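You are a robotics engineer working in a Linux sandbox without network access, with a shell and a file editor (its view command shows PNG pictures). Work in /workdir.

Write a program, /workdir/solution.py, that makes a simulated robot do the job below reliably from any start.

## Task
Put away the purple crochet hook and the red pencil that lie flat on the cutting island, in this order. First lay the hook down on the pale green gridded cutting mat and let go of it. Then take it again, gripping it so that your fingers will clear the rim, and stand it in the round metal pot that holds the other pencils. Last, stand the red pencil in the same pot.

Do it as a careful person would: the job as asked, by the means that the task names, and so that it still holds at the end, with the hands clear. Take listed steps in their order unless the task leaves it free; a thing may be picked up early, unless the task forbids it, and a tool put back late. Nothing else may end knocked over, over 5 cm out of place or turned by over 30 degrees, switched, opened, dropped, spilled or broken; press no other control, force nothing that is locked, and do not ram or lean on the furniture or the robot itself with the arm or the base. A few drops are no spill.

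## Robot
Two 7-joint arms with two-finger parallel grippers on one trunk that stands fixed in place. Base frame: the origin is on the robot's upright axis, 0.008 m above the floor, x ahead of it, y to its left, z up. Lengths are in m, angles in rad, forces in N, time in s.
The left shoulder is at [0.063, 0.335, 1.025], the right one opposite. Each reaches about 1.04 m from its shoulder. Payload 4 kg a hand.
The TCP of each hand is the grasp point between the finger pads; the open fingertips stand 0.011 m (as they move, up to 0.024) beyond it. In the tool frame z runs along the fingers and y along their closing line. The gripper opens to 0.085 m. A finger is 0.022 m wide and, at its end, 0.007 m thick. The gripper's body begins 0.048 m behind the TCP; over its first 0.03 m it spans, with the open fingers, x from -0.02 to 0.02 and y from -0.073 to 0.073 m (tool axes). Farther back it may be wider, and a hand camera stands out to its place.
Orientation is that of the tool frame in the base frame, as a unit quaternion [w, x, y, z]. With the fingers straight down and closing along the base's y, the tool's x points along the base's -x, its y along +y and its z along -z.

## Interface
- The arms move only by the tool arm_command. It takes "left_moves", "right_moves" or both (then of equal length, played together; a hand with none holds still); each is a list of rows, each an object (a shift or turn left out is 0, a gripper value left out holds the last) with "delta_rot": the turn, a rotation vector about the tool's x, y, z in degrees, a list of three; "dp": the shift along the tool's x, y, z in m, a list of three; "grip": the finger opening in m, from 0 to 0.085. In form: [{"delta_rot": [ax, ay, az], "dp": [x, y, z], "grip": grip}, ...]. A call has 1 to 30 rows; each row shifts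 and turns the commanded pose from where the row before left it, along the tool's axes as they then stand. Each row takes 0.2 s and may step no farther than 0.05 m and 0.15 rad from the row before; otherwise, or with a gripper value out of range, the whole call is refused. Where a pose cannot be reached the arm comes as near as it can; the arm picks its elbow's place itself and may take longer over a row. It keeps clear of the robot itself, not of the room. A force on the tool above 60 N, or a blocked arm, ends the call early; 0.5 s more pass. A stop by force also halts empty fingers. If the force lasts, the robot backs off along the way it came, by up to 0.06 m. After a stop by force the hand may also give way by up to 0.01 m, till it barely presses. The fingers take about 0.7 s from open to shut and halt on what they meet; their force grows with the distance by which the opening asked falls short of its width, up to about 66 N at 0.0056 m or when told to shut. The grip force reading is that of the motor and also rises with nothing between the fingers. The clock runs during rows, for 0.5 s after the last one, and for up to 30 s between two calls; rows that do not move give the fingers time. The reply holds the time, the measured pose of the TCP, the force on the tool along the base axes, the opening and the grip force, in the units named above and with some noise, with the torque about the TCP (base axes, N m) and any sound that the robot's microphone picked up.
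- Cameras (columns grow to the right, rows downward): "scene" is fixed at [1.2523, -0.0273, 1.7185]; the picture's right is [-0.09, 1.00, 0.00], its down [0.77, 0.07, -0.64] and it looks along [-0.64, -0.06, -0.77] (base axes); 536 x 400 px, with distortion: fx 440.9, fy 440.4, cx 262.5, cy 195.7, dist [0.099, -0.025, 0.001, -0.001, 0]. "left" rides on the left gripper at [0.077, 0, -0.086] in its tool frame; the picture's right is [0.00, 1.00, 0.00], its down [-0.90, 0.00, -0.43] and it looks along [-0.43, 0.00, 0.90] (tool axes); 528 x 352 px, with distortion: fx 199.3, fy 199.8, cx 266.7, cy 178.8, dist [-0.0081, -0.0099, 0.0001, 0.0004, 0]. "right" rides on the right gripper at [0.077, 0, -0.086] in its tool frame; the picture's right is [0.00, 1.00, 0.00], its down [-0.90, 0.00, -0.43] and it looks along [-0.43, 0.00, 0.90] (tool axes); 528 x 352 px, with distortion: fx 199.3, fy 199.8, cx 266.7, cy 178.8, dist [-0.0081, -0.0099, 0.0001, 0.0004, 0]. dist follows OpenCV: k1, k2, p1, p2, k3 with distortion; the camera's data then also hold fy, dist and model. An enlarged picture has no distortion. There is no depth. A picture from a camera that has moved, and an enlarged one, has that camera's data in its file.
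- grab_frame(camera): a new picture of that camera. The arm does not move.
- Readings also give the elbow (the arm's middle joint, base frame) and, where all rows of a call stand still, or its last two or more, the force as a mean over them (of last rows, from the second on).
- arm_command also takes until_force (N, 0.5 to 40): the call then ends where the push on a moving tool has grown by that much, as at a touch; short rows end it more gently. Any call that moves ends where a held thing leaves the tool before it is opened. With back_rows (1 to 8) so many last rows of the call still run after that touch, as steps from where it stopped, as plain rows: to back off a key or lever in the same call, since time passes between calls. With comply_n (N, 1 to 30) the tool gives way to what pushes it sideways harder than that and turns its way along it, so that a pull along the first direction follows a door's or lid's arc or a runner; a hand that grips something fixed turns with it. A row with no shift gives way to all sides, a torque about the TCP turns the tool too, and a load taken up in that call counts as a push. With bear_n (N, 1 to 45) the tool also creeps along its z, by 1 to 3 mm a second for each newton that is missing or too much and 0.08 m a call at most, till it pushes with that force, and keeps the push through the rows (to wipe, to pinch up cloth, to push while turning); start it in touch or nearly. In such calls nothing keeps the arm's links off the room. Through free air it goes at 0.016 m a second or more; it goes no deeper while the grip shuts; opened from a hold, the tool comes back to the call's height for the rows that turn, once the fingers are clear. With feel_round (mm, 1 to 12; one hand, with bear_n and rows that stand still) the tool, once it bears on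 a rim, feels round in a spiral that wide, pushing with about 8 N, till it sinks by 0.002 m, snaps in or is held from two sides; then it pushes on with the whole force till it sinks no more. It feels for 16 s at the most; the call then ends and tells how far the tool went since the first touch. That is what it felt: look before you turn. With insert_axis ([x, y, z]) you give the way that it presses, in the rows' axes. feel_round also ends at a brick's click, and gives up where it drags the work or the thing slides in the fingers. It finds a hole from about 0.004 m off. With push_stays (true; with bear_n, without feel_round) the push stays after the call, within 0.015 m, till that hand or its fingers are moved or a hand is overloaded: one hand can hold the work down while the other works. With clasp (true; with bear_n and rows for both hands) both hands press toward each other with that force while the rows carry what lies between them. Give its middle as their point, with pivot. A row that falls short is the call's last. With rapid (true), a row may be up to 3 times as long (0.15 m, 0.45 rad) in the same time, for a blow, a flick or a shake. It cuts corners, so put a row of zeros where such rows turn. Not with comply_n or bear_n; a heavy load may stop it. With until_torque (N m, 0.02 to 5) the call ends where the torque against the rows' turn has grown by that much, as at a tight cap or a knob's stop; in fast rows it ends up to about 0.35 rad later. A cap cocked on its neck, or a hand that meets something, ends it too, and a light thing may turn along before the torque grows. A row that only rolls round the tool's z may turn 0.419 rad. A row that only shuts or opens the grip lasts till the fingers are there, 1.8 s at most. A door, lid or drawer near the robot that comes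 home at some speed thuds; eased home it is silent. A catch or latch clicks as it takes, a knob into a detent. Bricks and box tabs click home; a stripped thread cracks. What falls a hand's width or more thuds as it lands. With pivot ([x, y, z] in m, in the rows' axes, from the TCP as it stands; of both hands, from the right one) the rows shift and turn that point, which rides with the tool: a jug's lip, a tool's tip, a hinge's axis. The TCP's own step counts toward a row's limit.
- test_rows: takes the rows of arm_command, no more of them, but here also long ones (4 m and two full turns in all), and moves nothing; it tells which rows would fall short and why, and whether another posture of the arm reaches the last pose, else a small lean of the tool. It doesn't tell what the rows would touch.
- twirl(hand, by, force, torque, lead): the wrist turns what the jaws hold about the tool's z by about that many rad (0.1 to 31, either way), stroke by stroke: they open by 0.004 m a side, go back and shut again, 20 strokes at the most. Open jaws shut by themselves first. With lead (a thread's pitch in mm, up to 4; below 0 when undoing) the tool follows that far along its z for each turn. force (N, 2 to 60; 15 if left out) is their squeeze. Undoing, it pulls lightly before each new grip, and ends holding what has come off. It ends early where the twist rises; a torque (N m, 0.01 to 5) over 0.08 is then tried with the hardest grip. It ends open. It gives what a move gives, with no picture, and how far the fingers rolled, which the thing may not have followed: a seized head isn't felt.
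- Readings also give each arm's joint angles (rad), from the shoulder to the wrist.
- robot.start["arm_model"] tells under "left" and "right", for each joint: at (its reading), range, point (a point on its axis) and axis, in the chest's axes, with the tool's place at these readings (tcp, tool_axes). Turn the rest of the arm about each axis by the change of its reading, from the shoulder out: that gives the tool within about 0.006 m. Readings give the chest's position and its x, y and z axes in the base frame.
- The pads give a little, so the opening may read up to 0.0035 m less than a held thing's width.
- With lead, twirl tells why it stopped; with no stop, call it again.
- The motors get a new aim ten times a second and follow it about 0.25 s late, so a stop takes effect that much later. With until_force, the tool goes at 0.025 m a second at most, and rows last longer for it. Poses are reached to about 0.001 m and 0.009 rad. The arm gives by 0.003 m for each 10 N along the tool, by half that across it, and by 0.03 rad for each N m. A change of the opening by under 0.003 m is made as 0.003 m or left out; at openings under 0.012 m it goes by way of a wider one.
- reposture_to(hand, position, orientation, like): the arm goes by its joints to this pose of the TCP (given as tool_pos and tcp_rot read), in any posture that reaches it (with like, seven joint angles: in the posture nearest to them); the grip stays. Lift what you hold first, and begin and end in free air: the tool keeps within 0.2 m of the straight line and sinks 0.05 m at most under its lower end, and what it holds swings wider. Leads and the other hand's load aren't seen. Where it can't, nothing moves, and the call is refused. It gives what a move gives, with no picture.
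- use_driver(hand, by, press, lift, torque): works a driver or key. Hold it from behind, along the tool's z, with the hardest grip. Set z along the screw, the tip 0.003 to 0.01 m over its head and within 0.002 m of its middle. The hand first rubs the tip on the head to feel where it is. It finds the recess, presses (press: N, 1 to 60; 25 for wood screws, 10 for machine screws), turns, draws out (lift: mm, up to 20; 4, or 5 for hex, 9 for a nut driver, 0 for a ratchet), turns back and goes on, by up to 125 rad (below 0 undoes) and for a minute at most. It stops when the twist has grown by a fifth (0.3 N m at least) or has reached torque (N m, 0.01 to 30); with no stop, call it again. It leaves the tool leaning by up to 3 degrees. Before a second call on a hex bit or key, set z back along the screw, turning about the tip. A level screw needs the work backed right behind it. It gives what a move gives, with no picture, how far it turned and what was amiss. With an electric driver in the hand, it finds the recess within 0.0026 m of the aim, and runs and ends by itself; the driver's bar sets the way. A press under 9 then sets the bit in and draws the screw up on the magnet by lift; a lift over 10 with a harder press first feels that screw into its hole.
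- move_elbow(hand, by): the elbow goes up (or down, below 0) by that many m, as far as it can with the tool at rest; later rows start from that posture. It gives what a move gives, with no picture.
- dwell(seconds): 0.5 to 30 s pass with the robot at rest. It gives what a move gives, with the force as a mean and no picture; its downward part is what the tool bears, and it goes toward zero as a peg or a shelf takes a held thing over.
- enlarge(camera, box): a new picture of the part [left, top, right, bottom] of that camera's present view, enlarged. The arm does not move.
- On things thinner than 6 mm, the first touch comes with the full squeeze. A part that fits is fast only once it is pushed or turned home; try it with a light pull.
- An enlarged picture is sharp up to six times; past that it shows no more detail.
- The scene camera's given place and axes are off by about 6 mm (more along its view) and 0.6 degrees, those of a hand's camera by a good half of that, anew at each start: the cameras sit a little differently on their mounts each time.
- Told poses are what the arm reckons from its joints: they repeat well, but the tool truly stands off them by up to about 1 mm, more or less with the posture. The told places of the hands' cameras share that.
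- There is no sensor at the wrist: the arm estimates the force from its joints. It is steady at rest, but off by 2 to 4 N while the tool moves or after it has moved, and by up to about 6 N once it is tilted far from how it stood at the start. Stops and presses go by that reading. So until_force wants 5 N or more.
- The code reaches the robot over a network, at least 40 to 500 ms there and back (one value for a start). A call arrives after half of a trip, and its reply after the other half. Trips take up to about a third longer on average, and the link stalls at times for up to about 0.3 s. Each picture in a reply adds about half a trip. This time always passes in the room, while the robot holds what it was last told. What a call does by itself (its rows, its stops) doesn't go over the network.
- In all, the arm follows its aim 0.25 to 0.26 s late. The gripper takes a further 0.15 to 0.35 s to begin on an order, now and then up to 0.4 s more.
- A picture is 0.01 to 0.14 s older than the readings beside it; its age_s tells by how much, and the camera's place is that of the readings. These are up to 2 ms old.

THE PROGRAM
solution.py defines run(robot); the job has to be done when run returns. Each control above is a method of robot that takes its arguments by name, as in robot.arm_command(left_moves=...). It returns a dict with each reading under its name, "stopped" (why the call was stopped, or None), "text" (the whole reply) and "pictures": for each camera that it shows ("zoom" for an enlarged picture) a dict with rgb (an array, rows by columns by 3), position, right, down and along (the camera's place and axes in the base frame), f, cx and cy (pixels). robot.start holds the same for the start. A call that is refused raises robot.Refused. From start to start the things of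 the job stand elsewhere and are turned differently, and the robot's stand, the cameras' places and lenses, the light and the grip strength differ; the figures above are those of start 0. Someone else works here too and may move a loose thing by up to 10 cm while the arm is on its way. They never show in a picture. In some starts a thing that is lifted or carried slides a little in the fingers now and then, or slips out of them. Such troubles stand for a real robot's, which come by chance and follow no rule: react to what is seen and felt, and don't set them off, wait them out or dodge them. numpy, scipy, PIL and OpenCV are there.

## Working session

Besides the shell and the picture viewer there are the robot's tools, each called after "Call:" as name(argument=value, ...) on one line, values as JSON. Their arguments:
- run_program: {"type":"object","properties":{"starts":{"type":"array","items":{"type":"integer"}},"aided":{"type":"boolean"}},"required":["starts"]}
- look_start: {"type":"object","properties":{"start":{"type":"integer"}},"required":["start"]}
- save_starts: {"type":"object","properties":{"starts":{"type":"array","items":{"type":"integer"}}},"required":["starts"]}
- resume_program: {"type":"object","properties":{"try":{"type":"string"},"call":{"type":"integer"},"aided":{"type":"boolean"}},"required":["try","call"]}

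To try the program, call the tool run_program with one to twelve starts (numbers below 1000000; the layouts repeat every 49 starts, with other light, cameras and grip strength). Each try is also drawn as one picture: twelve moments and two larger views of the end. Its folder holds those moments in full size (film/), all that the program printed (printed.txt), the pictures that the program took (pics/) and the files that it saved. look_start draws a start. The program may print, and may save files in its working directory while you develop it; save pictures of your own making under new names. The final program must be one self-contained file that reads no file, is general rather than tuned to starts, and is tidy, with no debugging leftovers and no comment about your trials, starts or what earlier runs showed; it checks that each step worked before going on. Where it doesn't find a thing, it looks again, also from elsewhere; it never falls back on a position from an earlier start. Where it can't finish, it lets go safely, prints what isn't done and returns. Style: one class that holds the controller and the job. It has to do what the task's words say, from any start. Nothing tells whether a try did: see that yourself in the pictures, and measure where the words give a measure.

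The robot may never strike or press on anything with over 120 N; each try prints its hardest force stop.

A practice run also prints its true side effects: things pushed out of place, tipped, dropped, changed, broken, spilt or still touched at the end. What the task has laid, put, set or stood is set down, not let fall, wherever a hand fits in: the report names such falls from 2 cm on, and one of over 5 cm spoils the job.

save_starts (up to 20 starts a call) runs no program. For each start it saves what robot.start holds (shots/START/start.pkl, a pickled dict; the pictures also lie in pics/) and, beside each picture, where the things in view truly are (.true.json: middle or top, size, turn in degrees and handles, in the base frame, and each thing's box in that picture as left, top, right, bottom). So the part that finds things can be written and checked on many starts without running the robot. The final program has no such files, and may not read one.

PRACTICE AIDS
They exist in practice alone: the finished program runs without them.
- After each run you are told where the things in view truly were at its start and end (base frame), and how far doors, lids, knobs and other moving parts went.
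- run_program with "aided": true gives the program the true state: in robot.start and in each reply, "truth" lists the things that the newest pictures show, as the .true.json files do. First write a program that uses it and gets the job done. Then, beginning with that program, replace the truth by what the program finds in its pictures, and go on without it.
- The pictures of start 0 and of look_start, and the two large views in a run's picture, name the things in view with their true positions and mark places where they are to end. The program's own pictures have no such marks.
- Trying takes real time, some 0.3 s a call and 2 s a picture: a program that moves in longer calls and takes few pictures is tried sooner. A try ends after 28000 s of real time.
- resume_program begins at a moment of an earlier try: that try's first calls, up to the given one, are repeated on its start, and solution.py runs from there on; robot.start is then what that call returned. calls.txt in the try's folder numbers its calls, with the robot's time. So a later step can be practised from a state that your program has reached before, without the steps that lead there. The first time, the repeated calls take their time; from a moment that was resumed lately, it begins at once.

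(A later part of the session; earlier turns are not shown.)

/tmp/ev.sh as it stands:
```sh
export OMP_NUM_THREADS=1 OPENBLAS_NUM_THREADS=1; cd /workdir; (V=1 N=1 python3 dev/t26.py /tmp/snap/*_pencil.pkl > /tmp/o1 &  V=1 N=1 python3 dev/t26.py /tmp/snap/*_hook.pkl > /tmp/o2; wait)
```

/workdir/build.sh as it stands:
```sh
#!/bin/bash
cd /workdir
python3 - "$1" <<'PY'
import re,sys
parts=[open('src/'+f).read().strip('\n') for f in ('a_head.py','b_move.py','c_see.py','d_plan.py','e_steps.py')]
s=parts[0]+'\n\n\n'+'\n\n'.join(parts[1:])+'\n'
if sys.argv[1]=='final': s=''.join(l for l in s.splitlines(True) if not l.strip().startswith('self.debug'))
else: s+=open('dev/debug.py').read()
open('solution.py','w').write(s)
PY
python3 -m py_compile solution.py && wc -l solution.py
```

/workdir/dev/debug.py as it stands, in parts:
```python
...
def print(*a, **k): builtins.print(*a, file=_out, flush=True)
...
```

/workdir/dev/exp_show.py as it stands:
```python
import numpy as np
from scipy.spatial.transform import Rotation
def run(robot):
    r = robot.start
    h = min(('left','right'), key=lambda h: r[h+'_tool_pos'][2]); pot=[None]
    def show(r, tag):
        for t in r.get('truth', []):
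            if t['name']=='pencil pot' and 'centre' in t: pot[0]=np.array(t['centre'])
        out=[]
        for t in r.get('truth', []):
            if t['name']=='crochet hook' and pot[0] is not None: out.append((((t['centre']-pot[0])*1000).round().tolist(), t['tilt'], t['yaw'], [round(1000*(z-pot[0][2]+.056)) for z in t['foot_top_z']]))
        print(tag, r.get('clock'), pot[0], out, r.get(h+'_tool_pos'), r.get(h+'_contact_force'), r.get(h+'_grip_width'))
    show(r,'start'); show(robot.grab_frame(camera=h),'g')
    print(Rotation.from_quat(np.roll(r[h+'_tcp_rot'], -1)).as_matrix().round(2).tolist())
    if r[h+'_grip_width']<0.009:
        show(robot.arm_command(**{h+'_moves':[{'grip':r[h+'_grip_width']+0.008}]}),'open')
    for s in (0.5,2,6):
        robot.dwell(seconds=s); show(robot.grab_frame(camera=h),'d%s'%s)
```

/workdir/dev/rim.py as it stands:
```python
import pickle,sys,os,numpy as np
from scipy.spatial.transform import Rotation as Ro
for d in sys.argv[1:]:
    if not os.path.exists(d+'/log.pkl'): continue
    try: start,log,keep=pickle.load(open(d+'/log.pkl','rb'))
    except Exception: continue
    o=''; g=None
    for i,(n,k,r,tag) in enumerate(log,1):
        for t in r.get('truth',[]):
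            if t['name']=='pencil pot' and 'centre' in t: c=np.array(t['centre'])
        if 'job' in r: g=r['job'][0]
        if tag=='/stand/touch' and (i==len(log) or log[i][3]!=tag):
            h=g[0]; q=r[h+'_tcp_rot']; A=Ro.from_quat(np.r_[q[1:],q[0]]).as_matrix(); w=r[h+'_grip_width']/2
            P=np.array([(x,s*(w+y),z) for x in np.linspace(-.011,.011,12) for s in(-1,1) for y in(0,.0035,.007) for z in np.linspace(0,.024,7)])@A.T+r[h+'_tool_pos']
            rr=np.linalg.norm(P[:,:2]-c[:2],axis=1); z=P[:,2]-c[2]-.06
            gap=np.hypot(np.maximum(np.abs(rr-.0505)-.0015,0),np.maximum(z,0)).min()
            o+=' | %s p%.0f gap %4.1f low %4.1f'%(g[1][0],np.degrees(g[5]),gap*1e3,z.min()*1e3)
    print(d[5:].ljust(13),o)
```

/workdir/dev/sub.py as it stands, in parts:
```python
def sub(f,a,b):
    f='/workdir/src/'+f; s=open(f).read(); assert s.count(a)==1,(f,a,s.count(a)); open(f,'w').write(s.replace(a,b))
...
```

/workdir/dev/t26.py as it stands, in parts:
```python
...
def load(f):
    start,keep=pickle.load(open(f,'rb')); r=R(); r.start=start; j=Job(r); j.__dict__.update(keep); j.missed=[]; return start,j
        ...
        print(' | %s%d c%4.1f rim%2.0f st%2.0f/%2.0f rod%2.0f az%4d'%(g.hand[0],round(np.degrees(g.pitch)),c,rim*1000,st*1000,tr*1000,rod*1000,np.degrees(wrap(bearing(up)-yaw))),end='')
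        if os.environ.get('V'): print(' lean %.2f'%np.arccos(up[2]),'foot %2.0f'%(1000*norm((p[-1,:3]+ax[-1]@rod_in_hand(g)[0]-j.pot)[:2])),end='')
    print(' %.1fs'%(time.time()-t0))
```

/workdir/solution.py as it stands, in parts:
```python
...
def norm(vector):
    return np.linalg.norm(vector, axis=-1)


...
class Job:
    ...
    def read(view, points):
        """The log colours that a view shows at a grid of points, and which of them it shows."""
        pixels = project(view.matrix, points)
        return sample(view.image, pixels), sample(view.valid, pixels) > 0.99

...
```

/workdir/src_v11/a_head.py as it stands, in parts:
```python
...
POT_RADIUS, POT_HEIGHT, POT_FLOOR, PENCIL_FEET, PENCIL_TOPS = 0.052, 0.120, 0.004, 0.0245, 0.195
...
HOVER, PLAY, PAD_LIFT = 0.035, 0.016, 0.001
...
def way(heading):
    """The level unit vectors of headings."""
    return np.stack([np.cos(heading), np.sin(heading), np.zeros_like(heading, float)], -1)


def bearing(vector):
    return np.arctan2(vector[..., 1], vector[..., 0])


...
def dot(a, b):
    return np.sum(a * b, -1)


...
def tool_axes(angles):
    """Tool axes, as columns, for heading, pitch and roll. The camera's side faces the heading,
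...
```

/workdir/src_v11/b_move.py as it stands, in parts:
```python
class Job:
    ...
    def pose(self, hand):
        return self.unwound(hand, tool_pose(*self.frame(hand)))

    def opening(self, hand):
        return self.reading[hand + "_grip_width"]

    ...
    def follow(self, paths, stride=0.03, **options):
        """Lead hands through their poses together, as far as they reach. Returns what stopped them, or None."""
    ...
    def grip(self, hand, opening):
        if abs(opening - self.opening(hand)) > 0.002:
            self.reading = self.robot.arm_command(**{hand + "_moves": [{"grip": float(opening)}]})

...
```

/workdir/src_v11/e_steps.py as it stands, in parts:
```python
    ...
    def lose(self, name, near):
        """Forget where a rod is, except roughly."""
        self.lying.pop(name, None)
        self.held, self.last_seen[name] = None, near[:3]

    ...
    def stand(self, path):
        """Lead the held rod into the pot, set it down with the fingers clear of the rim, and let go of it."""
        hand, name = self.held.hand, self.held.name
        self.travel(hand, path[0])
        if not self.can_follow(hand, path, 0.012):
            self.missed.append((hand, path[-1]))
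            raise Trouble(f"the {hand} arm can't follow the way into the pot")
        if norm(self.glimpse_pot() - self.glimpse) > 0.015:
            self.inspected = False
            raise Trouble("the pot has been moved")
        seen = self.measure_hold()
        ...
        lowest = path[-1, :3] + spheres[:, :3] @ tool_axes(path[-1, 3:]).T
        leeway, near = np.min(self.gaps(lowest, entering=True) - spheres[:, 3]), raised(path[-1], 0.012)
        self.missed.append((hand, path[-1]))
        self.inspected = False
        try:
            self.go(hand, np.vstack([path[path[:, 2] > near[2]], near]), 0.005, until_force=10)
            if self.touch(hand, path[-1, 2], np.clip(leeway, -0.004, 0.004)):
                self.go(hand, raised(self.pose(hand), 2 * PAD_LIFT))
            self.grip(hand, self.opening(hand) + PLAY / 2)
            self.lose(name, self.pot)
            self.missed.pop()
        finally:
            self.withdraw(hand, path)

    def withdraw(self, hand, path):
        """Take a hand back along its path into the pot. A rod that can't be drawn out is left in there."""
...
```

Call:
resume_program(try="048_start217", call=95, aided=true)

```text
start 217: the program ran to its end; ended at 249 s after 20 calls; force stops 0; side effects: none; picture: runs/050_start217/film.png
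truly, at the start (base frame, m): crochet hook middle [0.646, -0.008, 0.937], turned -143.0 degrees; cutting mat top [0.879, 0.084, 0.934], turned -85.0 degrees; pencil middle [0.513, -0.078, 0.936], turned -83.0 degrees; pencil middle [0.441, -0.063, 1.022], turned -85.0 degrees; pencil middle [0.463, -0.06, 1.018], turned -85.0 degrees; pencil middle [0.409, -0.022, 1.019], turned -85.0 degrees; pencil middle [0.485, -0.015, 1.023], turned -85.0 degrees; pencil middle [0.463, 0.009, 1.027], turned -84.0 degrees; pencil pot middle [0.448, -0.027, 0.992], turned -85.0 degrees; pencil middle [0.427, 0.004, 1.016], turned -85.0 degrees; pin box middle [0.583, -0.175, 0.944], turned -85.0 degrees; thread catcher middle [0.34, -0.159, 0.803], turned -85.0 degrees; pattern portfolio middle [0.504, 0.29, 0.976], turned -82.0 degrees; pattern portfolio middle [0.505, 0.282, 0.968], turned -70.0 degrees; pattern portfolio middle [0.502, 0.283, 0.957], turned -81.0 degrees; pattern portfolio middle [0.508, 0.273, 0.938], turned -78.0 degrees
truly, at the end (base frame, m): crochet hook middle [0.424, -0.048, 1.007], turned -39.0 degrees; cutting mat top [0.879, 0.084, 0.934], turned -85.0 degrees; pencil pot top [0.447, -0.027, 0.936], turned -84.0 degrees; pencil middle [0.513, -0.078, 0.936], turned -83.0 degrees; pencil middle [0.441, -0.064, 1.022], turned -85.0 degrees; pencil middle [0.409, -0.022, 1.019], turned -85.0 degrees; pencil middle [0.462, -0.061, 1.018], turned -85.0 degrees; pencil middle [0.427, 0.004, 1.016], turned -85.0 degrees; pencil middle [0.462, 0.009, 1.027], turned -84.0 degrees; pencil middle [0.485, -0.015, 1.023], turned -84.0 degrees; pencil pot middle [0.447, -0.027, 0.992], turned -84.0 degrees; thread catcher middle [0.34, -0.159, 0.803],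 turned -85.0 degrees; pin box middle [0.583, -0.175, 0.944], turned -85.0 degrees; pattern portfolio middle [0.504, 0.29, 0.976], turned -82.0 degrees; pattern portfolio middle [0.505, 0.282, 0.968], turned -70.0 degrees; pattern portfolio middle [0.502, 0.283, 0.957], turned -81.0 degrees
start 202.5 [ 0.447 -0.028  0.992] [([-24.0, -15.0, 20.0], 100, -21.0, [3, 149])] [0.403, -0.0672, 1.0824] [0.4, -0.1, -1.3] 0.0059
g None [ 0.447 -0.028  0.992] [([-24.0, -15.0, 20.0], 100, -21.0, [3, 149])] None None None
[[-0.18, -0.92, 0.33], [-0.74, 0.35, 0.57], [-0.64, -0.14, -0.75]]
open 204.4 [ 0.447 -0.028  0.992] [([-24.0, -20.0, 16.0], 104, -24.0, [0, 145])] [0.4032, -0.0672, 1.0826] [0.4, -0.7, -1.2] 0.014
50 [-0.137  0.041  0.99 ]
60 [-0.196 -0.121  0.973]
up3 205.5 [ 0.447 -0.028  0.992] [([-24.0, -20.0, 16.0], 104, -25.0, [0, 145])] [0.4031, -0.0672, 1.0863] [0.5, -1.0, -1.8] 0.014
up6 206.5 [ 0.447 -0.028  0.992] [([-24.0, -20.0, 16.0], 104, -27.0, [0, 144])] [0.4021, -0.0675, 1.0895] [0.1, 0.2, -1.4] 0.014
up9 207.5 [ 0.447 -0.028  0.992] [([-24.0, -20.0, 16.0], 105, -30.0, [0, 144])] [0.4018, -0.0686, 1.0919] [-0.6, 0.2, -2.1] 0.014
up12 208.6 [ 0.447 -0.028  0.992] [([-24.0, -20.0, 16.0], 105, -33.0, [0, 144])] [0.4005, -0.0687, 1.0947] [-0.2, 0.1, -2.4] 0.014
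up15 209.6 [ 0.447 -0.028  0.992] [([-24.0, -20.0, 16.0], 105, -35.0, [0, 144])] [0.4006, -0.0692, 1.0973] [-0.3, -0.1, -1.8] 0.014
up18 210.7 [ 0.447 -0.027  0.992] [([-23.0, -21.0, 16.0], 106, -37.0, [0, 143])] [0.4001, -0.0696, 1.1006] [-0.5, -0.3, -0.9] 0.014
up21 211.8 [ 0.447 -0.027  0.992] [([-23.0, -21.0, 15.0], 106, -39.0, [0, 143])] [0.3992, -0.07, 1.1035] [-0.1, -0.3, -0.4] 0.014
up24 212.8 [ 0.447 -0.027  0.992] [([-23.0, -21.0, 15.0], 106, -39.0, [0, 143])] [0.3984, -0.07, 1.1059] [-0.3, -0.2, -0.1] 0.014
up27 213.8 [ 0.447 -0.027  0.992] [([-23.0, -21.0, 15.0], 106, -39.0, [0, 143])] [0.3979, -0.0705, 1.1094] [-0.2, -0.9, -0.3] 0.014
up30 214.8 [ 0.447 -0.027  0.992] [([-23.0, -21.0, 15.0], 106, -39.0, [0, 143])] [0.398, -0.0705, 1.1127] [0.5, -0.9, -1.1] 0.014
up33 215.8 [ 0.447 -0.027  0.992] [([-23.0, -21.0, 15.0], 106, -39.0, [0, 143])] [0.3965, -0.0713, 1.1147] [-0.2, -1.2, -0.1] 0.014
up36 216.9 [ 0.447 -0.027  0.992] [([-23.0, -21.0, 15.0], 106, -39.0, [0, 143])] [0.3968, -0.0715, 1.1178] [-0.4, -0.9, -0.4] 0.014
d2 None [ 0.447 -0.027  0.992] [([-23.0, -21.0, 15.0], 106, -39.0, [0, 143])] None None None
d6 None [ 0.447 -0.027  0.992] [([-23.0, -21.0, 15.0], 106, -39.0, [0, 143])] None None None
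d20 None [ 0.447 -0.027  0.992] [([-23.0, -21.0, 15.0], 106, -39.0, [0, 143])] None None None
```

```bash
cd /workdir && cp final_v2.py solution.py
```

```text
(no output)
```

```bash
cd /workdir && python3 - <<'E'
s=open('dev/exp_show.py').read()
s=s[:s.index("    for s in (0.5,2,6)")]+'''    ax=-np.array([np.cos(np.radians(60)),0,np.sin(np.radians(60))])
    show(robot.arm_command(**{h+'_moves':[{'dp':(0.008*ax).tolist()}]*6}),'fast')
    for s in (2,6):
        robot.dwell(seconds=s); show(robot.grab_frame(camera=h),'d%s'%s)
'''
open('solution.py','w').write(s)
E
```

```text
(no output)
```

Call:
resume_program(try="048_start217", call=96, aided=true)

```text
start 217: the program ran to its end; ended at 217 s after 6 calls; force stops 0; side effects: none; picture: runs/051_start217/film.png
truly, at the start (base frame, m): crochet hook middle [0.646, -0.008, 0.937], turned -143.0 degrees; cutting mat top [0.879, 0.084, 0.934], turned -85.0 degrees; pencil middle [0.513, -0.078, 0.936], turned -83.0 degrees; pencil middle [0.441, -0.063, 1.022], turned -85.0 degrees; pencil middle [0.463, -0.06, 1.018], turned -85.0 degrees; pencil middle [0.409, -0.022, 1.019], turned -85.0 degrees; pencil middle [0.485, -0.015, 1.023], turned -85.0 degrees; pencil middle [0.463, 0.009, 1.027], turned -84.0 degrees; pencil pot middle [0.448, -0.027, 0.992], turned -85.0 degrees; pencil middle [0.427, 0.004, 1.016], turned -85.0 degrees; pin box middle [0.583, -0.175, 0.944], turned -85.0 degrees; thread catcher middle [0.34, -0.159, 0.803], turned -85.0 degrees; pattern portfolio middle [0.504, 0.29, 0.976], turned -82.0 degrees; pattern portfolio middle [0.505, 0.282, 0.968], turned -70.0 degrees; pattern portfolio middle [0.502, 0.283, 0.957], turned -81.0 degrees; pattern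 portfolio middle [0.508, 0.273, 0.938], turned -78.0 degrees
truly, at the end (base frame, m): crochet hook middle [0.441, -0.032, 0.999], turned -26.0 degrees; cutting mat top [0.879, 0.084, 0.934], turned -85.0 degrees; pencil pot top [0.447, -0.028, 0.936], turned -84.0 degrees; pencil middle [0.513, -0.078, 0.936], turned -83.0 degrees; pencil middle [0.441, -0.064, 1.022], turned -85.0 degrees; pencil middle [0.409, -0.022, 1.019], turned -85.0 degrees; pencil middle [0.462, -0.061, 1.018], turned -85.0 degrees; pencil middle [0.427, 0.004, 1.016], turned -85.0 degrees; pencil middle [0.465, 0.012, 1.028], turned -85.0 degrees; pencil middle [0.485, -0.015, 1.023], turned -84.0 degrees; pencil pot middle [0.447, -0.028, 0.992], turned -84.0 degrees; thread catcher middle [0.34, -0.159, 0.803], turned -85.0 degrees; pin box middle [0.583, -0.175, 0.944], turned -85.0 degrees; pattern portfolio middle [0.504, 0.29, 0.976], turned -82.0 degrees; pattern portfolio middle [0.505, 0.282, 0.968], turned -70.0 degrees; pattern portfolio middle [0.502, 0.283, 0.957], turned -81.0 degrees
start 203.9 [ 0.447 -0.028  0.992] [([-24.0, -20.0, 16.0], 104, -24.0, [0, 145])] [0.4031, -0.0672, 1.0825] [0.1, -0.3, -1.3] 0.014
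g None [ 0.447 -0.028  0.992] [([-24.0, -20.0, 16.0], 104, -25.0, [0, 145])] None None None
[[-0.18, -0.93, 0.33], [-0.74, 0.34, 0.57], [-0.64, -0.14, -0.75]]
fast 206.5 [ 0.447 -0.028  0.992] [([-6.0, -4.0, 7.0], 125, -26.0, [0, 125])] [0.3941, -0.0739, 1.1299] [0.1, 0.4, -1.4] 0.014
d2 None [ 0.447 -0.028  0.992] [([-6.0, -4.0, 7.0], 125, -26.0, [0, 125])] None None None
d6 None [ 0.447 -0.028  0.992] [([-6.0, -4.0, 7.0], 125, -26.0, [0, 125])] None None None
```

```bash
cd /workdir && cp final_v2.py solution.py
```

```text
(no output)
```

```bash
cd /workdir && python3 - <<'E'
s=open('dev/exp_show.py').read()
s=s[:s.index("    for s in (0.5,2,6)")]+'''    ax=-np.array([np.cos(np.radians(60)),0,np.sin(np.radians(60))])
    show(robot.arm_command(**{h+'_moves':[{'dp':(0.0012*ax).tolist()}]*25}),'slow')
    for s in (2,6):
        robot.dwell(seconds=s); show(robot.grab_frame(camera=h),'d%s'%s)
'''
open('solution.py','w').write(s)
E
```

```text
(no output)
```

Call:
resume_program(try="048_start217", call=96, aided=true)

```text
start 217: the program ran to its end; ended at 221 s after 6 calls; force stops 0; side effects: none; picture: runs/052_start217/film.png
truly, at the start (base frame, m): crochet hook middle [0.646, -0.008, 0.937], turned -143.0 degrees; cutting mat top [0.879, 0.084, 0.934], turned -85.0 degrees; pencil middle [0.513, -0.078, 0.936], turned -83.0 degrees; pencil middle [0.441, -0.063, 1.022], turned -85.0 degrees; pencil middle [0.463, -0.06, 1.018], turned -85.0 degrees; pencil middle [0.409, -0.022, 1.019], turned -85.0 degrees; pencil middle [0.485, -0.015, 1.023], turned -85.0 degrees; pencil middle [0.463, 0.009, 1.027], turned -84.0 degrees; pencil pot middle [0.448, -0.027, 0.992], turned -85.0 degrees; pencil middle [0.427, 0.004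, 1.016], turned -85.0 degrees; pin box middle [0.583, -0.175, 0.944], turned -85.0 degrees; thread catcher middle [0.34, -0.159, 0.803], turned -85.0 degrees; pattern portfolio middle [0.504, 0.29, 0.976], turned -82.0 degrees; pattern portfolio middle [0.505, 0.282, 0.968], turned -70.0 degrees; pattern portfolio middle [0.502, 0.283, 0.957], turned -81.0 degrees; pattern portfolio middle [0.508, 0.273, 0.938], turned -78.0 degrees
truly, at the end (base frame, m): crochet hook middle [0.425, -0.049, 1.007], turned -38.0 degrees; cutting mat top [0.879, 0.084, 0.934], turned -85.0 degrees; pencil pot top [0.447, -0.028, 0.936], turned -84.0 degrees; pencil middle [0.513, -0.078, 0.936], turned -83.0 degrees; pencil middle [0.441, -0.064, 1.022], turned -85.0 degrees; pencil middle [0.409, -0.022, 1.019], turned -85.0 degrees; pencil middle [0.462, -0.061, 1.018], turned -85.0 degrees; pencil middle [0.427, 0.004, 1.016], turned -85.0 degrees; pencil middle [0.462, 0.009, 1.027], turned -84.0 degrees; pencil middle [0.485, -0.015, 1.023], turned -84.0 degrees; pencil pot middle [0.447, -0.028, 0.992], turned -84.0 degrees; thread catcher middle [0.34, -0.159, 0.803], turned -85.0 degrees; pin box middle [0.583, -0.175, 0.944], turned -85.0 degrees; pattern portfolio middle [0.504, 0.29, 0.976], turned -82.0 degrees; pattern portfolio middle [0.505, 0.282, 0.968], turned -70.0 degrees; pattern portfolio middle [0.502, 0.283, 0.957], turned -81.0 degrees
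start 203.9 [ 0.447 -0.028  0.992] [([-24.0, -20.0, 16.0], 104, -24.0, [0, 145])] [0.4031, -0.0672, 1.0825] [0.1, -0.3, -1.3] 0.014
g None [ 0.447 -0.028  0.992] [([-24.0, -20.0, 16.0], 104, -25.0, [0, 145])] None None None
[[-0.18, -0.93, 0.33], [-0.74, 0.34, 0.57], [-0.64, -0.14, -0.75]]
slow 210.3 [ 0.447 -0.028  0.992] [([-22.0, -21.0, 15.0], 107, -38.0, [0, 143])] [0.3985, -0.0707, 1.1113] [1.0, 0.0, -1.5] 0.014
d2 None [ 0.447 -0.028  0.992] [([-22.0, -21.0, 15.0], 107, -38.0, [0, 143])] None None None
d6 None [ 0.447 -0.028  0.992] [([-22.0, -21.0, 15.0], 107, -38.0, [0, 143])] None None None
```

```bash
cd /workdir && cp final_v2.py solution.py
```

```text
(no output)
```

```bash
cd /workdir && diff -rq src src_v11; python3 - <<'E'
import sys; sys.path.insert(0,'dev')
from sub import sub
sub('e_steps.py','''        """Lead the held rod into the pot, set it down with the fingers clear of the rim, and let go of it."""''',
'''        """Lead the held rod into the pot, set it down with the fingers clear of the rim, and let go of it.
        The rod may then lean on a finger, so the hand leaves it too slowly to drag it along."""''')
sub('e_steps.py','''            self.lose(name, self.pot)
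            self.missed.pop()
''','''            self.lose(name, self.pot)
            self.missed.pop()
            self.follow({hand: path[path[:, 2] > path[-1, 2] + 0.03][-1]}, 0.0012)
''')
E
./build.sh; diff src_v11/e_steps.py src/e_steps.py
```

```text
1472 solution.py
194c194,195
<         """Lead the held rod into the pot, set it down with the fingers clear of the rim, and let go of it."""
---
>         """Lead the held rod into the pot, set it down with the fingers clear of the rim, and let go of it.
>         The rod may then lean on a finger, so the hand leaves it too slowly to drag it along."""
222a224
>             self.follow({hand: path[path[:, 2] > path[-1, 2] + 0.03][-1]}, 0.0012)
```

Call:
run_program(starts=[217,365,225,112], aided=true)

```text
start 217: the program ran to its end; ended at 339 s after 154 calls; force stops 0; side effects: none; picture: runs/053_start217/film.png
truly, at the start (base frame, m): crochet hook middle [0.646, -0.008, 0.937], turned -143.0 degrees; cutting mat top [0.879, 0.084, 0.934], turned -85.0 degrees; pencil middle [0.513, -0.078, 0.936], turned -83.0 degrees; pencil middle [0.441, -0.063, 1.022], turned -85.0 degrees; pencil middle [0.463, -0.06, 1.018], turned -85.0 degrees; pencil middle [0.409, -0.022, 1.019], turned -85.0 degrees; pencil middle [0.485, -0.015, 1.023], turned -85.0 degrees; pencil middle [0.463, 0.009, 1.027], turned -84.0 degrees; pencil pot middle [0.448, -0.027, 0.992], turned -85.0 degrees; pencil middle [0.427, 0.004, 1.016], turned -85.0 degrees; pin box middle [0.583, -0.175, 0.944], turned -85.0 degrees; thread catcher middle [0.34, -0.159, 0.803], turned -85.0 degrees; pattern portfolio middle [0.504, 0.29, 0.976], turned -82.0 degrees; pattern portfolio middle [0.505, 0.282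, 0.968], turned -70.0 degrees; pattern portfolio middle [0.502, 0.283, 0.957], turned -81.0 degrees; pattern portfolio middle [0.508, 0.273, 0.938], turned -78.0 degrees
truly, at the end (base frame, m): crochet hook middle [0.441, -0.032, 0.999], turned -26.0 degrees; cutting mat top [0.879, 0.084, 0.934], turned -85.0 degrees; pencil pot top [0.448, -0.027, 0.936], turned -85.0 degrees; pencil middle [0.48, -0.039, 1.015], turned -151.0 degrees; pattern portfolio middle [0.504, 0.29, 0.976], turned -82.0 degrees; pattern portfolio middle [0.505, 0.282, 0.968], turned -70.0 degrees; pattern portfolio middle [0.502, 0.283, 0.957], turned -81.0 degrees; pattern portfolio middle [0.513, 0.289, 0.947], turned -70.0 degrees; pattern portfolio middle [0.508, 0.273, 0.938], turned -78.0 degrees; pencil middle [0.441, -0.063, 1.022], turned -85.0 degrees
truly, parts that move: near island drawer slides from 0 (shut) to 312 (open) mm: 0 at the start, 0 to 0 on the way, 0 at the end

start 365: the program ran to its end; ended at 371 s after 204 calls; force stops 0; side effects: none; picture: runs/053_start365/film.png
truly, at the start (base frame, m): crochet hook middle [0.865, -0.082, 0.93], turned -116.0 degrees; cutting mat top [0.896, 0.218, 0.927], turned 132.0 degrees; pencil middle [0.787, -0.216, 0.928], turned -47.0 degrees; pattern portfolio middle [0.562, 0.074, 0.968], turned -46.0 degrees; pattern portfolio middle [0.567, 0.067, 0.96], turned -34.0 degrees; pattern portfolio middle [0.565, 0.066, 0.949], turned -44.0 degrees; pattern portfolio middle [0.57, 0.078, 0.939], turned -33.0 degrees; pattern portfolio middle [0.575, 0.062, 0.93], turned -41.0 degrees; pencil middle [0.669, -0.202, 1.008], turned -48.0 degrees; pencil middle [0.671, -0.234, 1.012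], turned -48.0 degrees; pencil middle [0.696, -0.177, 1.02], turned -48.0 degrees; thimble middle [0.747, 0.292, 0.938], turned 132.0 degrees; pencil middle [0.728, -0.183, 1.016], turned -48.0 degrees; pencil pot middle [0.705, -0.215, 0.984], turned -48.0 degrees; pencil middle [0.721, -0.248, 1.015], turned -48.0 degrees; pencil middle [0.737, -0.233, 1.011], turned -49.0 degrees
truly, at the end (base frame, m): crochet hook middle [0.69, -0.244, 1.0], turned -13.0 degrees; cutting mat top [0.896, 0.218, 0.927], turned 132.0 degrees; pencil pot top [0.704, -0.214, 0.928], turned -48.0 degrees; pencil middle [0.707, -0.233, 1.0], turned 85.0 degrees
truly, parts that move: near island drawer slides from 0 (shut) to 312 (open) mm: 0 at the start, 0 to 0 on the way, 0 at the end

start 225: the program ran to its end; ended at 407 s after 191 calls; force stops 0; side effects: none; picture: runs/053_start225/film.png
truly, at the start (base frame, m): crochet hook middle [0.661, 0.018, 0.93], turned 84.0 degrees; cutting mat top [0.76, -0.201, 0.927], turned -179.0 degrees; pencil pot top [0.681, 0.238, 0.928], turned -179.0 degrees; pencil middle [0.626, 0.176, 0.928], turned -177.0 degrees; pin box middle [0.523, 0.114, 0.937], turned 1.0 degrees; pencil middle [0.646, 0.225, 1.011], turned -180.0 degrees; pencil middle [0.645, 0.247, 1.014], turned -179.0 degrees; pencil middle [0.69, 0.2, 1.016], turned -179.0 degrees; thread catcher middle [0.557, 0.355, 0.795], turned -179.0 degrees; pencil pot middle [0.681, 0.238, 0.984], turned -179.0 degrees; pencil middle [0.688, 0.276, 1.012], turned -179.0 degrees; pencil middle [0.716, 0.22, 1.02], turned -179.0 degrees; pencil middle [0.713, 0.256, 1.008], turned -179.0 degrees; thread tangle middle [0.522, -0.066,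 0.932], turned -116.0 degrees; marking chalk middle [0.62, -0.146, 0.931], turned -159.0 degrees; thread tangle middle [0.533, -0.326, 0.932], turned -114.0 degrees
truly, at the end (base frame, m): crochet hook middle [0.664, 0.212, 1.0], turned -35.0 degrees; cutting mat top [0.76, -0.201, 0.927], turned -179.0 degrees; pencil pot top [0.681, 0.238, 0.928], turned -179.0 degrees; pencil middle [0.671, 0.27, 1.006], turned 61.0 degrees; thread tangle middle [0.533, -0.326, 0.932], turned -114.0 degrees; pencil middle [0.645, 0.247, 1.014], turned -179.0 degrees
truly, parts that move: near island drawer slides from 0 (shut) to 312 (open) mm: 0 at the start, 0 to 0 on the way, 0 at the end

start 112: the program ran to its end; ended at 356 s after 181 calls; force stops 0; side effects: none; picture: runs/053_start112/film.png
truly, at the start (base frame, m): crochet hook middle [0.713, 0.079, 0.942], turned -86.0 degrees; cutting mat top [0.779, -0.208, 0.939], turned -176.0 degrees; pencil middle [0.629, 0.163, 0.941], turned -176.0 degrees; pin box middle [0.529, 0.096, 0.949], turned -176.0 degrees; pencil middle [0.669, 0.226, 1.032], turned 9.0 degrees; thread tangle middle [0.536, -0.084, 0.944], turned -114.0 degrees; thread catcher middle [0.551, 0.338, 0.808], turned -176.0 degrees; pencil middle [0.676, 0.191, 1.02], turned 9.0 degrees; pencil middle [0.692, 0.25, 1.028], turned 9.0 degrees; pencil middle [0.704, 0.175, 1.024], turned 9.0 degrees; pencil pot middle [0.706, 0.213, 0.997], turned 9.0 degrees; pencil middle [0.739, 0.23, 1.023], turned 8.0 degrees; pencil middle [0.743, 0.209, 1.027], turned 9.0 degrees; marking chalk middle [0.637, -0.159, 0.944], turned -156.0 degrees; thread tangle middle [0.558, -0.343, 0.944], turned -112.0 degrees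; thimble middle [0.629, -0.278, 0.95], turned -176.0 degrees
truly, at the end (base frame, m): crochet hook middle [0.728, 0.191, 1.012], turned -133.0 degrees; cutting mat top [0.779, -0.208, 0.939], turned -176.0 degrees; pencil pot top [0.706, 0.213, 0.941], turned 9.0 degrees; pencil middle [0.729, 0.239, 1.019], turned 11.0 degrees; thread tangle middle [0.558, -0.343, 0.944], turned -112.0 degrees; thread catcher middle [0.551, 0.338, 0.808], turned -176.0 degrees
truly, parts that move: near island drawer slides from 0 (shut) to 312 (open) mm: 0 at the start, 0 to 0 on the way, 0 at the end
```

```bash
cd /workdir && R=$(ls -d runs/*_start112 | tail -1 | cut -c6-8); echo $R; python3 dev/skid4.py runs/${R}_*; python3 dev/skid3.py runs/${R}_*; python3 dev/rim.py runs/${R}_*; python3 dev/potmove.py runs/${R}_* | cut -c1-200; ./build.sh final; grep -c debug solution.py
```

```text
053
053_start112   foot  12 side   8 lean  13/14 drop  4 potaz   43 rel  -47  r 34 tilt 13 -> 16 after  32 
053_start217   foot  18 side   5 lean  11/11 drop  0 potaz   57 rel   31  r 34 tilt 12 -> 12 after  39 
053_start225   foot  13 side   1 lean  12/13 drop  1 potaz  -69 rel  -37  r 32 tilt 16 -> 16 after  40 
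053_start365   foot   7 side   1 lean   8/10 drop  0 potaz  -35 rel  168  r 18 tilt 30 -> 30 after  30 <<<
foot   3 053_start365   side  -7 lean  16 drop  4 potaz  -54 rel   -2 span 143 
foot   7 053_start225   side  -1 lean  16 drop  4 potaz   59 rel   20 span 143 
foot   7 053_start112   side   1 lean  13 drop  2 potaz  -50 rel  179 span 143 
foot  13 053_start217   side  -0 lean  13 drop  3 potaz  -64 rel  -38 span 126 <<<
053_start112   | h p50 gap 15.5 low  4.2 | p p40 gap  4.8 low  3.9
053_start217   | h p60 gap  5.1 low  4.0 | p p60 gap  6.1 low  4.0
053_start225   | h p60 gap  6.6 low  5.1 | p p50 gap  5.9 low  4.9
053_start365   | h p60 gap  4.5 low  3.9 | p p60 gap 24.4 low 11.7
runs/053_start112 
runs/053_start217 77 /stand pen [1. 3. 1.]
runs/053_start225 
runs/053_start365 187 /stand pot [-1.  1.  0.] 0 0
1367 solution.py
0
```

```bash
cd /workdir && python3 dev/pens.py 053_start217 73 79 | cut -c1-215; python3 - <<'E'
import pickle,numpy as np
start,log,keep=pickle.load(open('runs/053_start217/log.pkl','rb'))
for i in range(73,79):
    n,k,r,tag=log[i]
    print(i+1,[len(v) for v in k.values() if isinstance(v,list)],[(t['yaw'],t['tilt'],t['size']) for t in r.get('truth',[]) if t['name']=='crochet hook'])
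E
python3 dev/skid3.py runs/04[2-5]_* | awk '{print $2,$5,$7,$9,$11,$13,$15,$16}' | sort -k6,6n | tr '\n' '|'
```

```text
73 /stand 157.5 pot [ 0.448 -0.027  0.992] -85.0 pinch (az -64 r 60 z214) butt (az -63 r 30 z 82) F [0.5, -1.4, -0.4] 0.0059 False
      160(az-151 r 37 z 84)8 168(az-102 r 39 z 87)9 168(az  19 r 36 z 86)13 176(az -16 r 37 z 90)14 176(az 103 r 39 z 91)9 184(az 152 r 39 z 95)8
74 /stand 161.2 pot [ 0.448 -0.027  0.992] -85.0 pinch (az -64 r 42 z147) butt (az -64 r 11 z 16) F [-0.5, -1.3, -0.5] 0.0059 False
      H(az -64 r 29 z 88)100 160(az-151 r 37 z 84)8 168(az-102 r 39 z 87)9 168(az  19 r 36 z 86)13 176(az -16 r 37 z 90)14 176(az 103 r 39 z 91)9 184(az 152 r 39 z 95)8
75 /stand/touch 163.2 pot [ 0.448 -0.027  0.992] -85.0 pinch (az -64 r 42 z139) butt (az -65 r 12 z  7) F [-0.7, -1.1, -1.3] 0.0059 False
      H(az -64 r 29 z 80)100 160(az-151 r 37 z 84)8 168(az-102 r 39 z 87)9 168(az  19 r 36 z 86)13 176(az -16 r 37 z 90)14 176(az 103 r 39 z 91)9 184(az 152 r 39 z 95)8
76 /stand 164.9 pot [ 0.448 -0.027  0.992] -85.0 pinch (az -64 r 42 z139) butt (az -66 r 12 z  7) F [-0.6, -1.1, -1.1] 0.014 False
      H(az -56 r 32 z 76)103 160(az-151 r 37 z 84)8 168(az-102 r 39 z 87)9 168(az  19 r 36 z 86)13 176(az -16 r 37 z 90)14 176(az 103 r 39 z 91)9 184(az 152 r 39 z 95)8
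77 /stand 171.9 pot [ 0.448 -0.027  0.992] -85.0 pinch (az -64 r 50 z173) butt (az -68 r 19 z 42) F [-0.2, -0.7, -2.0] 0.014 False
      H(az -59 r  9 z 67)125 160(az-151 r 37 z 84)8 168(az-102 r 39 z 87)9 168(az  19 r 36 z 86)13 176(az -16 r 37 z 90)14 176(az 103 r 39 z 91)9 184(az 153 r 42 z 96)0
78 /stand 172.9 pot [ 0.448 -0.027  0.992] -85.0 pinch (az -65 r 50 z175) butt (az -68 r 19 z 44) F [-0.2, -0.1, -1.7] 0.014 False
      H(az -59 r  9 z 67)125 160(az-151 r 37 z 84)8 168(az-102 r 39 z 87)9 168(az  19 r 36 z 86)13 176(az -16 r 37 z 90)14 176(az 103 r 39 z 91)9 184(az 153 r 42 z 96)0
79 /stand 178.5 pot [ 0.448 -0.027  0.992] -85.0 pinch (az -66 r 31 z351) butt (az -67 r 30 z216) F [0.5, -1.2, -1.7] 0.014 False
      H(az -59 r  9 z 67)125 160(az-151 r 37 z 84)8 168(az-102 r 39 z 87)9 168(az  19 r 36 z 86)13 176(az -16 r 37 z 90)14 176(az 103 r 39 z 91)9 184(az 153 r 42 z 96)0
74 [] [(-21.0, 100, [0.012, 0.146, 0.011])]
75 [] [(-21.0, 100, [0.012, 0.146, 0.011])]
76 [] [(-23.0, 103, [0.012, 0.146, 0.011])]
77 [] [(-26.0, 125, [0.012, 0.146, 0.011])]
78 [] [(-26.0, 125, [0.012, 0.146, 0.011])]
79 [] [(-26.0, 125, [0.012, 0.146, 0.011])]
10 -2 12 1 -47 -178 143 |15 -5 9 -0 -41 -173 144 |15 -7 10 2 -42 -173 144 |16 -5 13 1 -67 -42 145 |11 4 13 3 45 -31 145 |9 -5 14 2 -59 -14 144 |8 -5 14 1 -55 -13 143 |9 -5 14 1 -56 -11 144 |10 -2 11 3 -52 -5 143 |4 -2 14 2 -51 -3 142 |11 -7 10 3 -46 -1 144 |4 -7 14 3 -45 -1 143 |9 -3 13 2 59 2 143 |14 -5 13 2 63 4 145 |16 -3 11 5 59 4 145 |10 -4 10 -0 -50 5 144 |10 -6 12 2 63 5 143 |11 -5 15 3 -56 6 144 |5 -4 14 4 -49 6 144 |6 -4 13 2 -47 8 143 |13 -3 12 1 60 14 144 |10 -9 16 4 -42 19 145 |11 -7 13 2 -46 20 144 |12 -9 13 3 -45 22 134 <<<|9 -1 15 5 62 29 144 |8 -2 14 3 65 30 143 |8 -3 14 3 62 30 142 |12 -2 13 3 69 31 143 |12 -3 12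 2 67 31 143 |10 -3 14 3 69 34 144 |7 -3 14 4 68 34 143 |9 -0 13 1 66 40 144 |9 2 16 2 67 45 145 |11 -3 16 0 78 50 145 |6 -5 17 3 -35 57 145 |6 -15 15 0 -23 66 144 |
```

```bash
cd /workdir && cp solution.py final_v3.py && python3 - <<'E'
s=open('dev/exp_show.py').read()
s=s[:s.index("    for s in (0.5,2,6)")]+'''    ax=-np.array([np.cos(np.radians(60)),0,np.sin(np.radians(60))])
    R = Rotation.from_quat(np.roll(r[h+'_tcp_rot'], -1)).as_matrix()
    out=(R@ax)*[1,1,0]; out/=np.linalg.norm(out); y=R[:,1]*[1,1,0]; y/=np.linalg.norm(y)
    d=0.010*(out@y)*y; print(d)
    show(robot.arm_command(**{h+'_moves':[{'dp':(R.T@d/5).tolist()}]*5}),'aside')
    show(robot.arm_command(**{h+'_moves':[{'dp':(0.008*ax).tolist()}]*6}),'fast')
    for s in (2,6):
        robot.dwell(seconds=s); show(robot.grab_frame(camera=h),'d%s'%s)
'''
open('solution.py','w').write(s)
E
```

```text
(no output)
```

Call:
resume_program(try="053_start217", call=76, aided=true)

```text
start 217: the program ran to its end; ended at 180 s after 7 calls; force stops 0; side effects: none; picture: runs/054_start217/film.png
truly, at the start (base frame, m): crochet hook middle [0.646, -0.008, 0.937], turned -143.0 degrees; cutting mat top [0.879, 0.084, 0.934], turned -85.0 degrees; pencil middle [0.513, -0.078, 0.936], turned -83.0 degrees; pencil middle [0.441, -0.063, 1.022], turned -85.0 degrees; pencil middle [0.463, -0.06, 1.018], turned -85.0 degrees; pencil middle [0.409, -0.022, 1.019], turned -85.0 degrees; pencil middle [0.485, -0.015, 1.023], turned -85.0 degrees; pencil middle [0.463, 0.009, 1.027], turned -84.0 degrees; pencil pot middle [0.448, -0.027, 0.992], turned -85.0 degrees; pencil middle [0.427, 0.004, 1.016], turned -85.0 degrees; pin box middle [0.583, -0.175, 0.944], turned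 -85.0 degrees; thread catcher middle [0.34, -0.159, 0.803], turned -85.0 degrees; pattern portfolio middle [0.504, 0.29, 0.976], turned -82.0 degrees; pattern portfolio middle [0.505, 0.282, 0.968], turned -70.0 degrees; pattern portfolio middle [0.502, 0.283, 0.957], turned -81.0 degrees; pattern portfolio middle [0.508, 0.273, 0.938], turned -78.0 degrees
truly, at the end (base frame, m): crochet hook middle [0.42, -0.045, 1.008], turned -33.0 degrees; cutting mat top [0.879, 0.084, 0.934], turned -85.0 degrees; pencil middle [0.513, -0.078, 0.936], turned -83.0 degrees; pencil middle [0.441, -0.064, 1.022], turned -84.0 degrees; pencil middle [0.409, -0.022, 1.019], turned -85.0 degrees; pencil middle [0.463, -0.06, 1.018], turned -85.0 degrees; pencil middle [0.427, 0.004, 1.016], turned -85.0 degrees; pencil middle [0.463, 0.009, 1.027], turned -84.0 degrees; pencil middle [0.485, -0.015, 1.023], turned -84.0 degrees; pencil pot middle [0.448, -0.027, 0.992], turned -85.0 degrees; thread catcher middle [0.34, -0.159, 0.803], turned -85.0 degrees; pin box middle [0.583, -0.175, 0.944], turned -85.0 degrees; pattern portfolio middle [0.504, 0.29, 0.976], turned -82.0 degrees; pattern portfolio middle [0.505, 0.282, 0.968], turned -70.0 degrees; pattern portfolio middle [0.502, 0.283, 0.957], turned -81.0 degrees; pattern portfolio middle [0.513, 0.289, 0.947], turned -70.0 degrees
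truly, parts that move: near island drawer slides from 0 (shut) to 312 (open) mm: 0 at the start, 0 to 0 on the way, 0 at the end
start 164.9 [ 0.448 -0.027  0.992] [([-25.0, -20.0, 16.0], 103, -23.0, [0, 145])] [0.4031, -0.0665, 1.0827] [-0.6, -1.1, -1.1] 0.014
g None [ 0.448 -0.027  0.992] [([-25.0, -20.0, 16.0], 103, -23.0, [0, 145])] None None None
[[-0.18, -0.93, 0.33], [-0.75, 0.35, 0.57], [-0.64, -0.14, -0.75]]
[-0.00573359  0.0021587  -0.        ]
aside 167.2 [ 0.448 -0.027  0.992] [([-27.0, -18.0, 16.0], 103, -32.0, [0, 145])] [0.3977, -0.0638, 1.083] [0.1, -2.2, -2.2] 0.014
fast 169.2 [ 0.448 -0.027  0.992] [([-28.0, -18.0, 16.0], 103, -33.0, [0, 145])] [0.3878, -0.0697, 1.1295] [-0.3, -0.8, -1.8] 0.014
d2 None [ 0.448 -0.027  0.992] [([-28.0, -18.0, 16.0], 103, -33.0, [0, 145])] None None None
d6 None [ 0.448 -0.027  0.992] [([-28.0, -18.0, 16.0], 103, -33.0, [0, 145])] None None None
```

```bash
cd /workdir && cp final_v2.py solution.py
```

```text
(no output)
```

```bash
cd /workdir && cp src_v11/e_steps.py src/e_steps.py && python3 - <<'E'
import sys; sys.path.insert(0,'dev')
from sub import sub
sub('e_steps.py','''            self.grip(hand, self.opening(hand) + PLAY / 2)
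            self.lose(name, self.pot)
            self.missed.pop()
        finally:
            self.withdraw(hand, path)
''','''            self.missed.pop()
            self.leave_on_rim(path)
        finally:
            self.withdraw(hand, path)

    def sidestep(self, grasp, pose):
        """The shift along the closing line that centres the fingers on a rod that has tipped onto the rim."""
        pinch, left = pose[:3] + tool_axes(pose[3:]) @ grasp.point - self.pot, way(pose[3] + np.pi / 2)
        return np.r_[np.clip(dot(POT_RADIUS * way(bearing(pinch)) - pinch, left), -0.006, 0.006) * left, 0, 0, 0]

    def leave_on_rim(self, path):
        """Let go of the rod in the pot, then step aside and rise slowly, so that no finger drags it along."""
        hand, aside = self.held.hand, self.sidestep(self.held, path[-1])
        self.grip(hand, self.opening(hand) + PLAY / 2)
        self.lose(self.held.name, self.pot)
        self.follow({hand: aside + [self.pose(hand), path[path[:, 2] > path[-1, 2] + 0.03][-1]]}, 0.002)
''')
s=open('dev/t26.py').read()
s=s.replace("        if os.environ.get('V'):","""        a=j.sidestep(g,p[-1]); q=np.linspace(p[-1],p[p[:,2]>p[-1,2]+.03][-1],6)+a; Q=q[:,None,:3]+sp[:,:3]@tool_axes(q[:,3:]).transpose(0,2,1)
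        sys.stderr.write('%s shift %.1f hand %.1f rim %.1f\\n'%(f[10:],1000*norm(a),1000*(T.query(Q)[0]-.0045-sp[:,3]).min(),1000*(np.hypot(norm(Q[...,:2]-j.pot[:2])-POT_RADIUS,np.maximum(Q[...,2]-j.top-POT_HEIGHT,0))-sp[:,3]).min()))
        if os.environ.get('V'):""")
open('dev/t38.py','w').write(s)
E
sed 's/t26/t38/g' /tmp/ev.sh > /tmp/ev2.sh; bash /tmp/ev2.sh 2>/tmp/side; python3 - <<'E'
import numpy as np
for n in ('hook','pencil'):
    A=np.array([[float(x) for x in l.split()[2::2]] for l in open('/tmp/side') if n in l and ' shift ' in l])
    print(n,len(A),'shift/hand/rim',np.percentile(A,[0,10,50,90,100],axis=0).T.round(1).tolist())
E
```

```text
hook 33 shift/hand/rim [[0.0, 0.1, 3.6, 6.0, 6.0], [7.8, 10.7, 13.4, 15.6, 16.9], [3.1, 3.4, 4.3, 5.5, 17.5]]
pencil 33 shift/hand/rim [[0.0, 1.6, 4.4, 5.7, 6.0], [6.6, 9.5, 14.5, 17.8, 19.8], [8.7, 9.7, 10.4, 21.7, 27.9]]
```

```bash
cd /workdir && ./build.sh && cp -r src src_v12
```

```text
1481 solution.py
```

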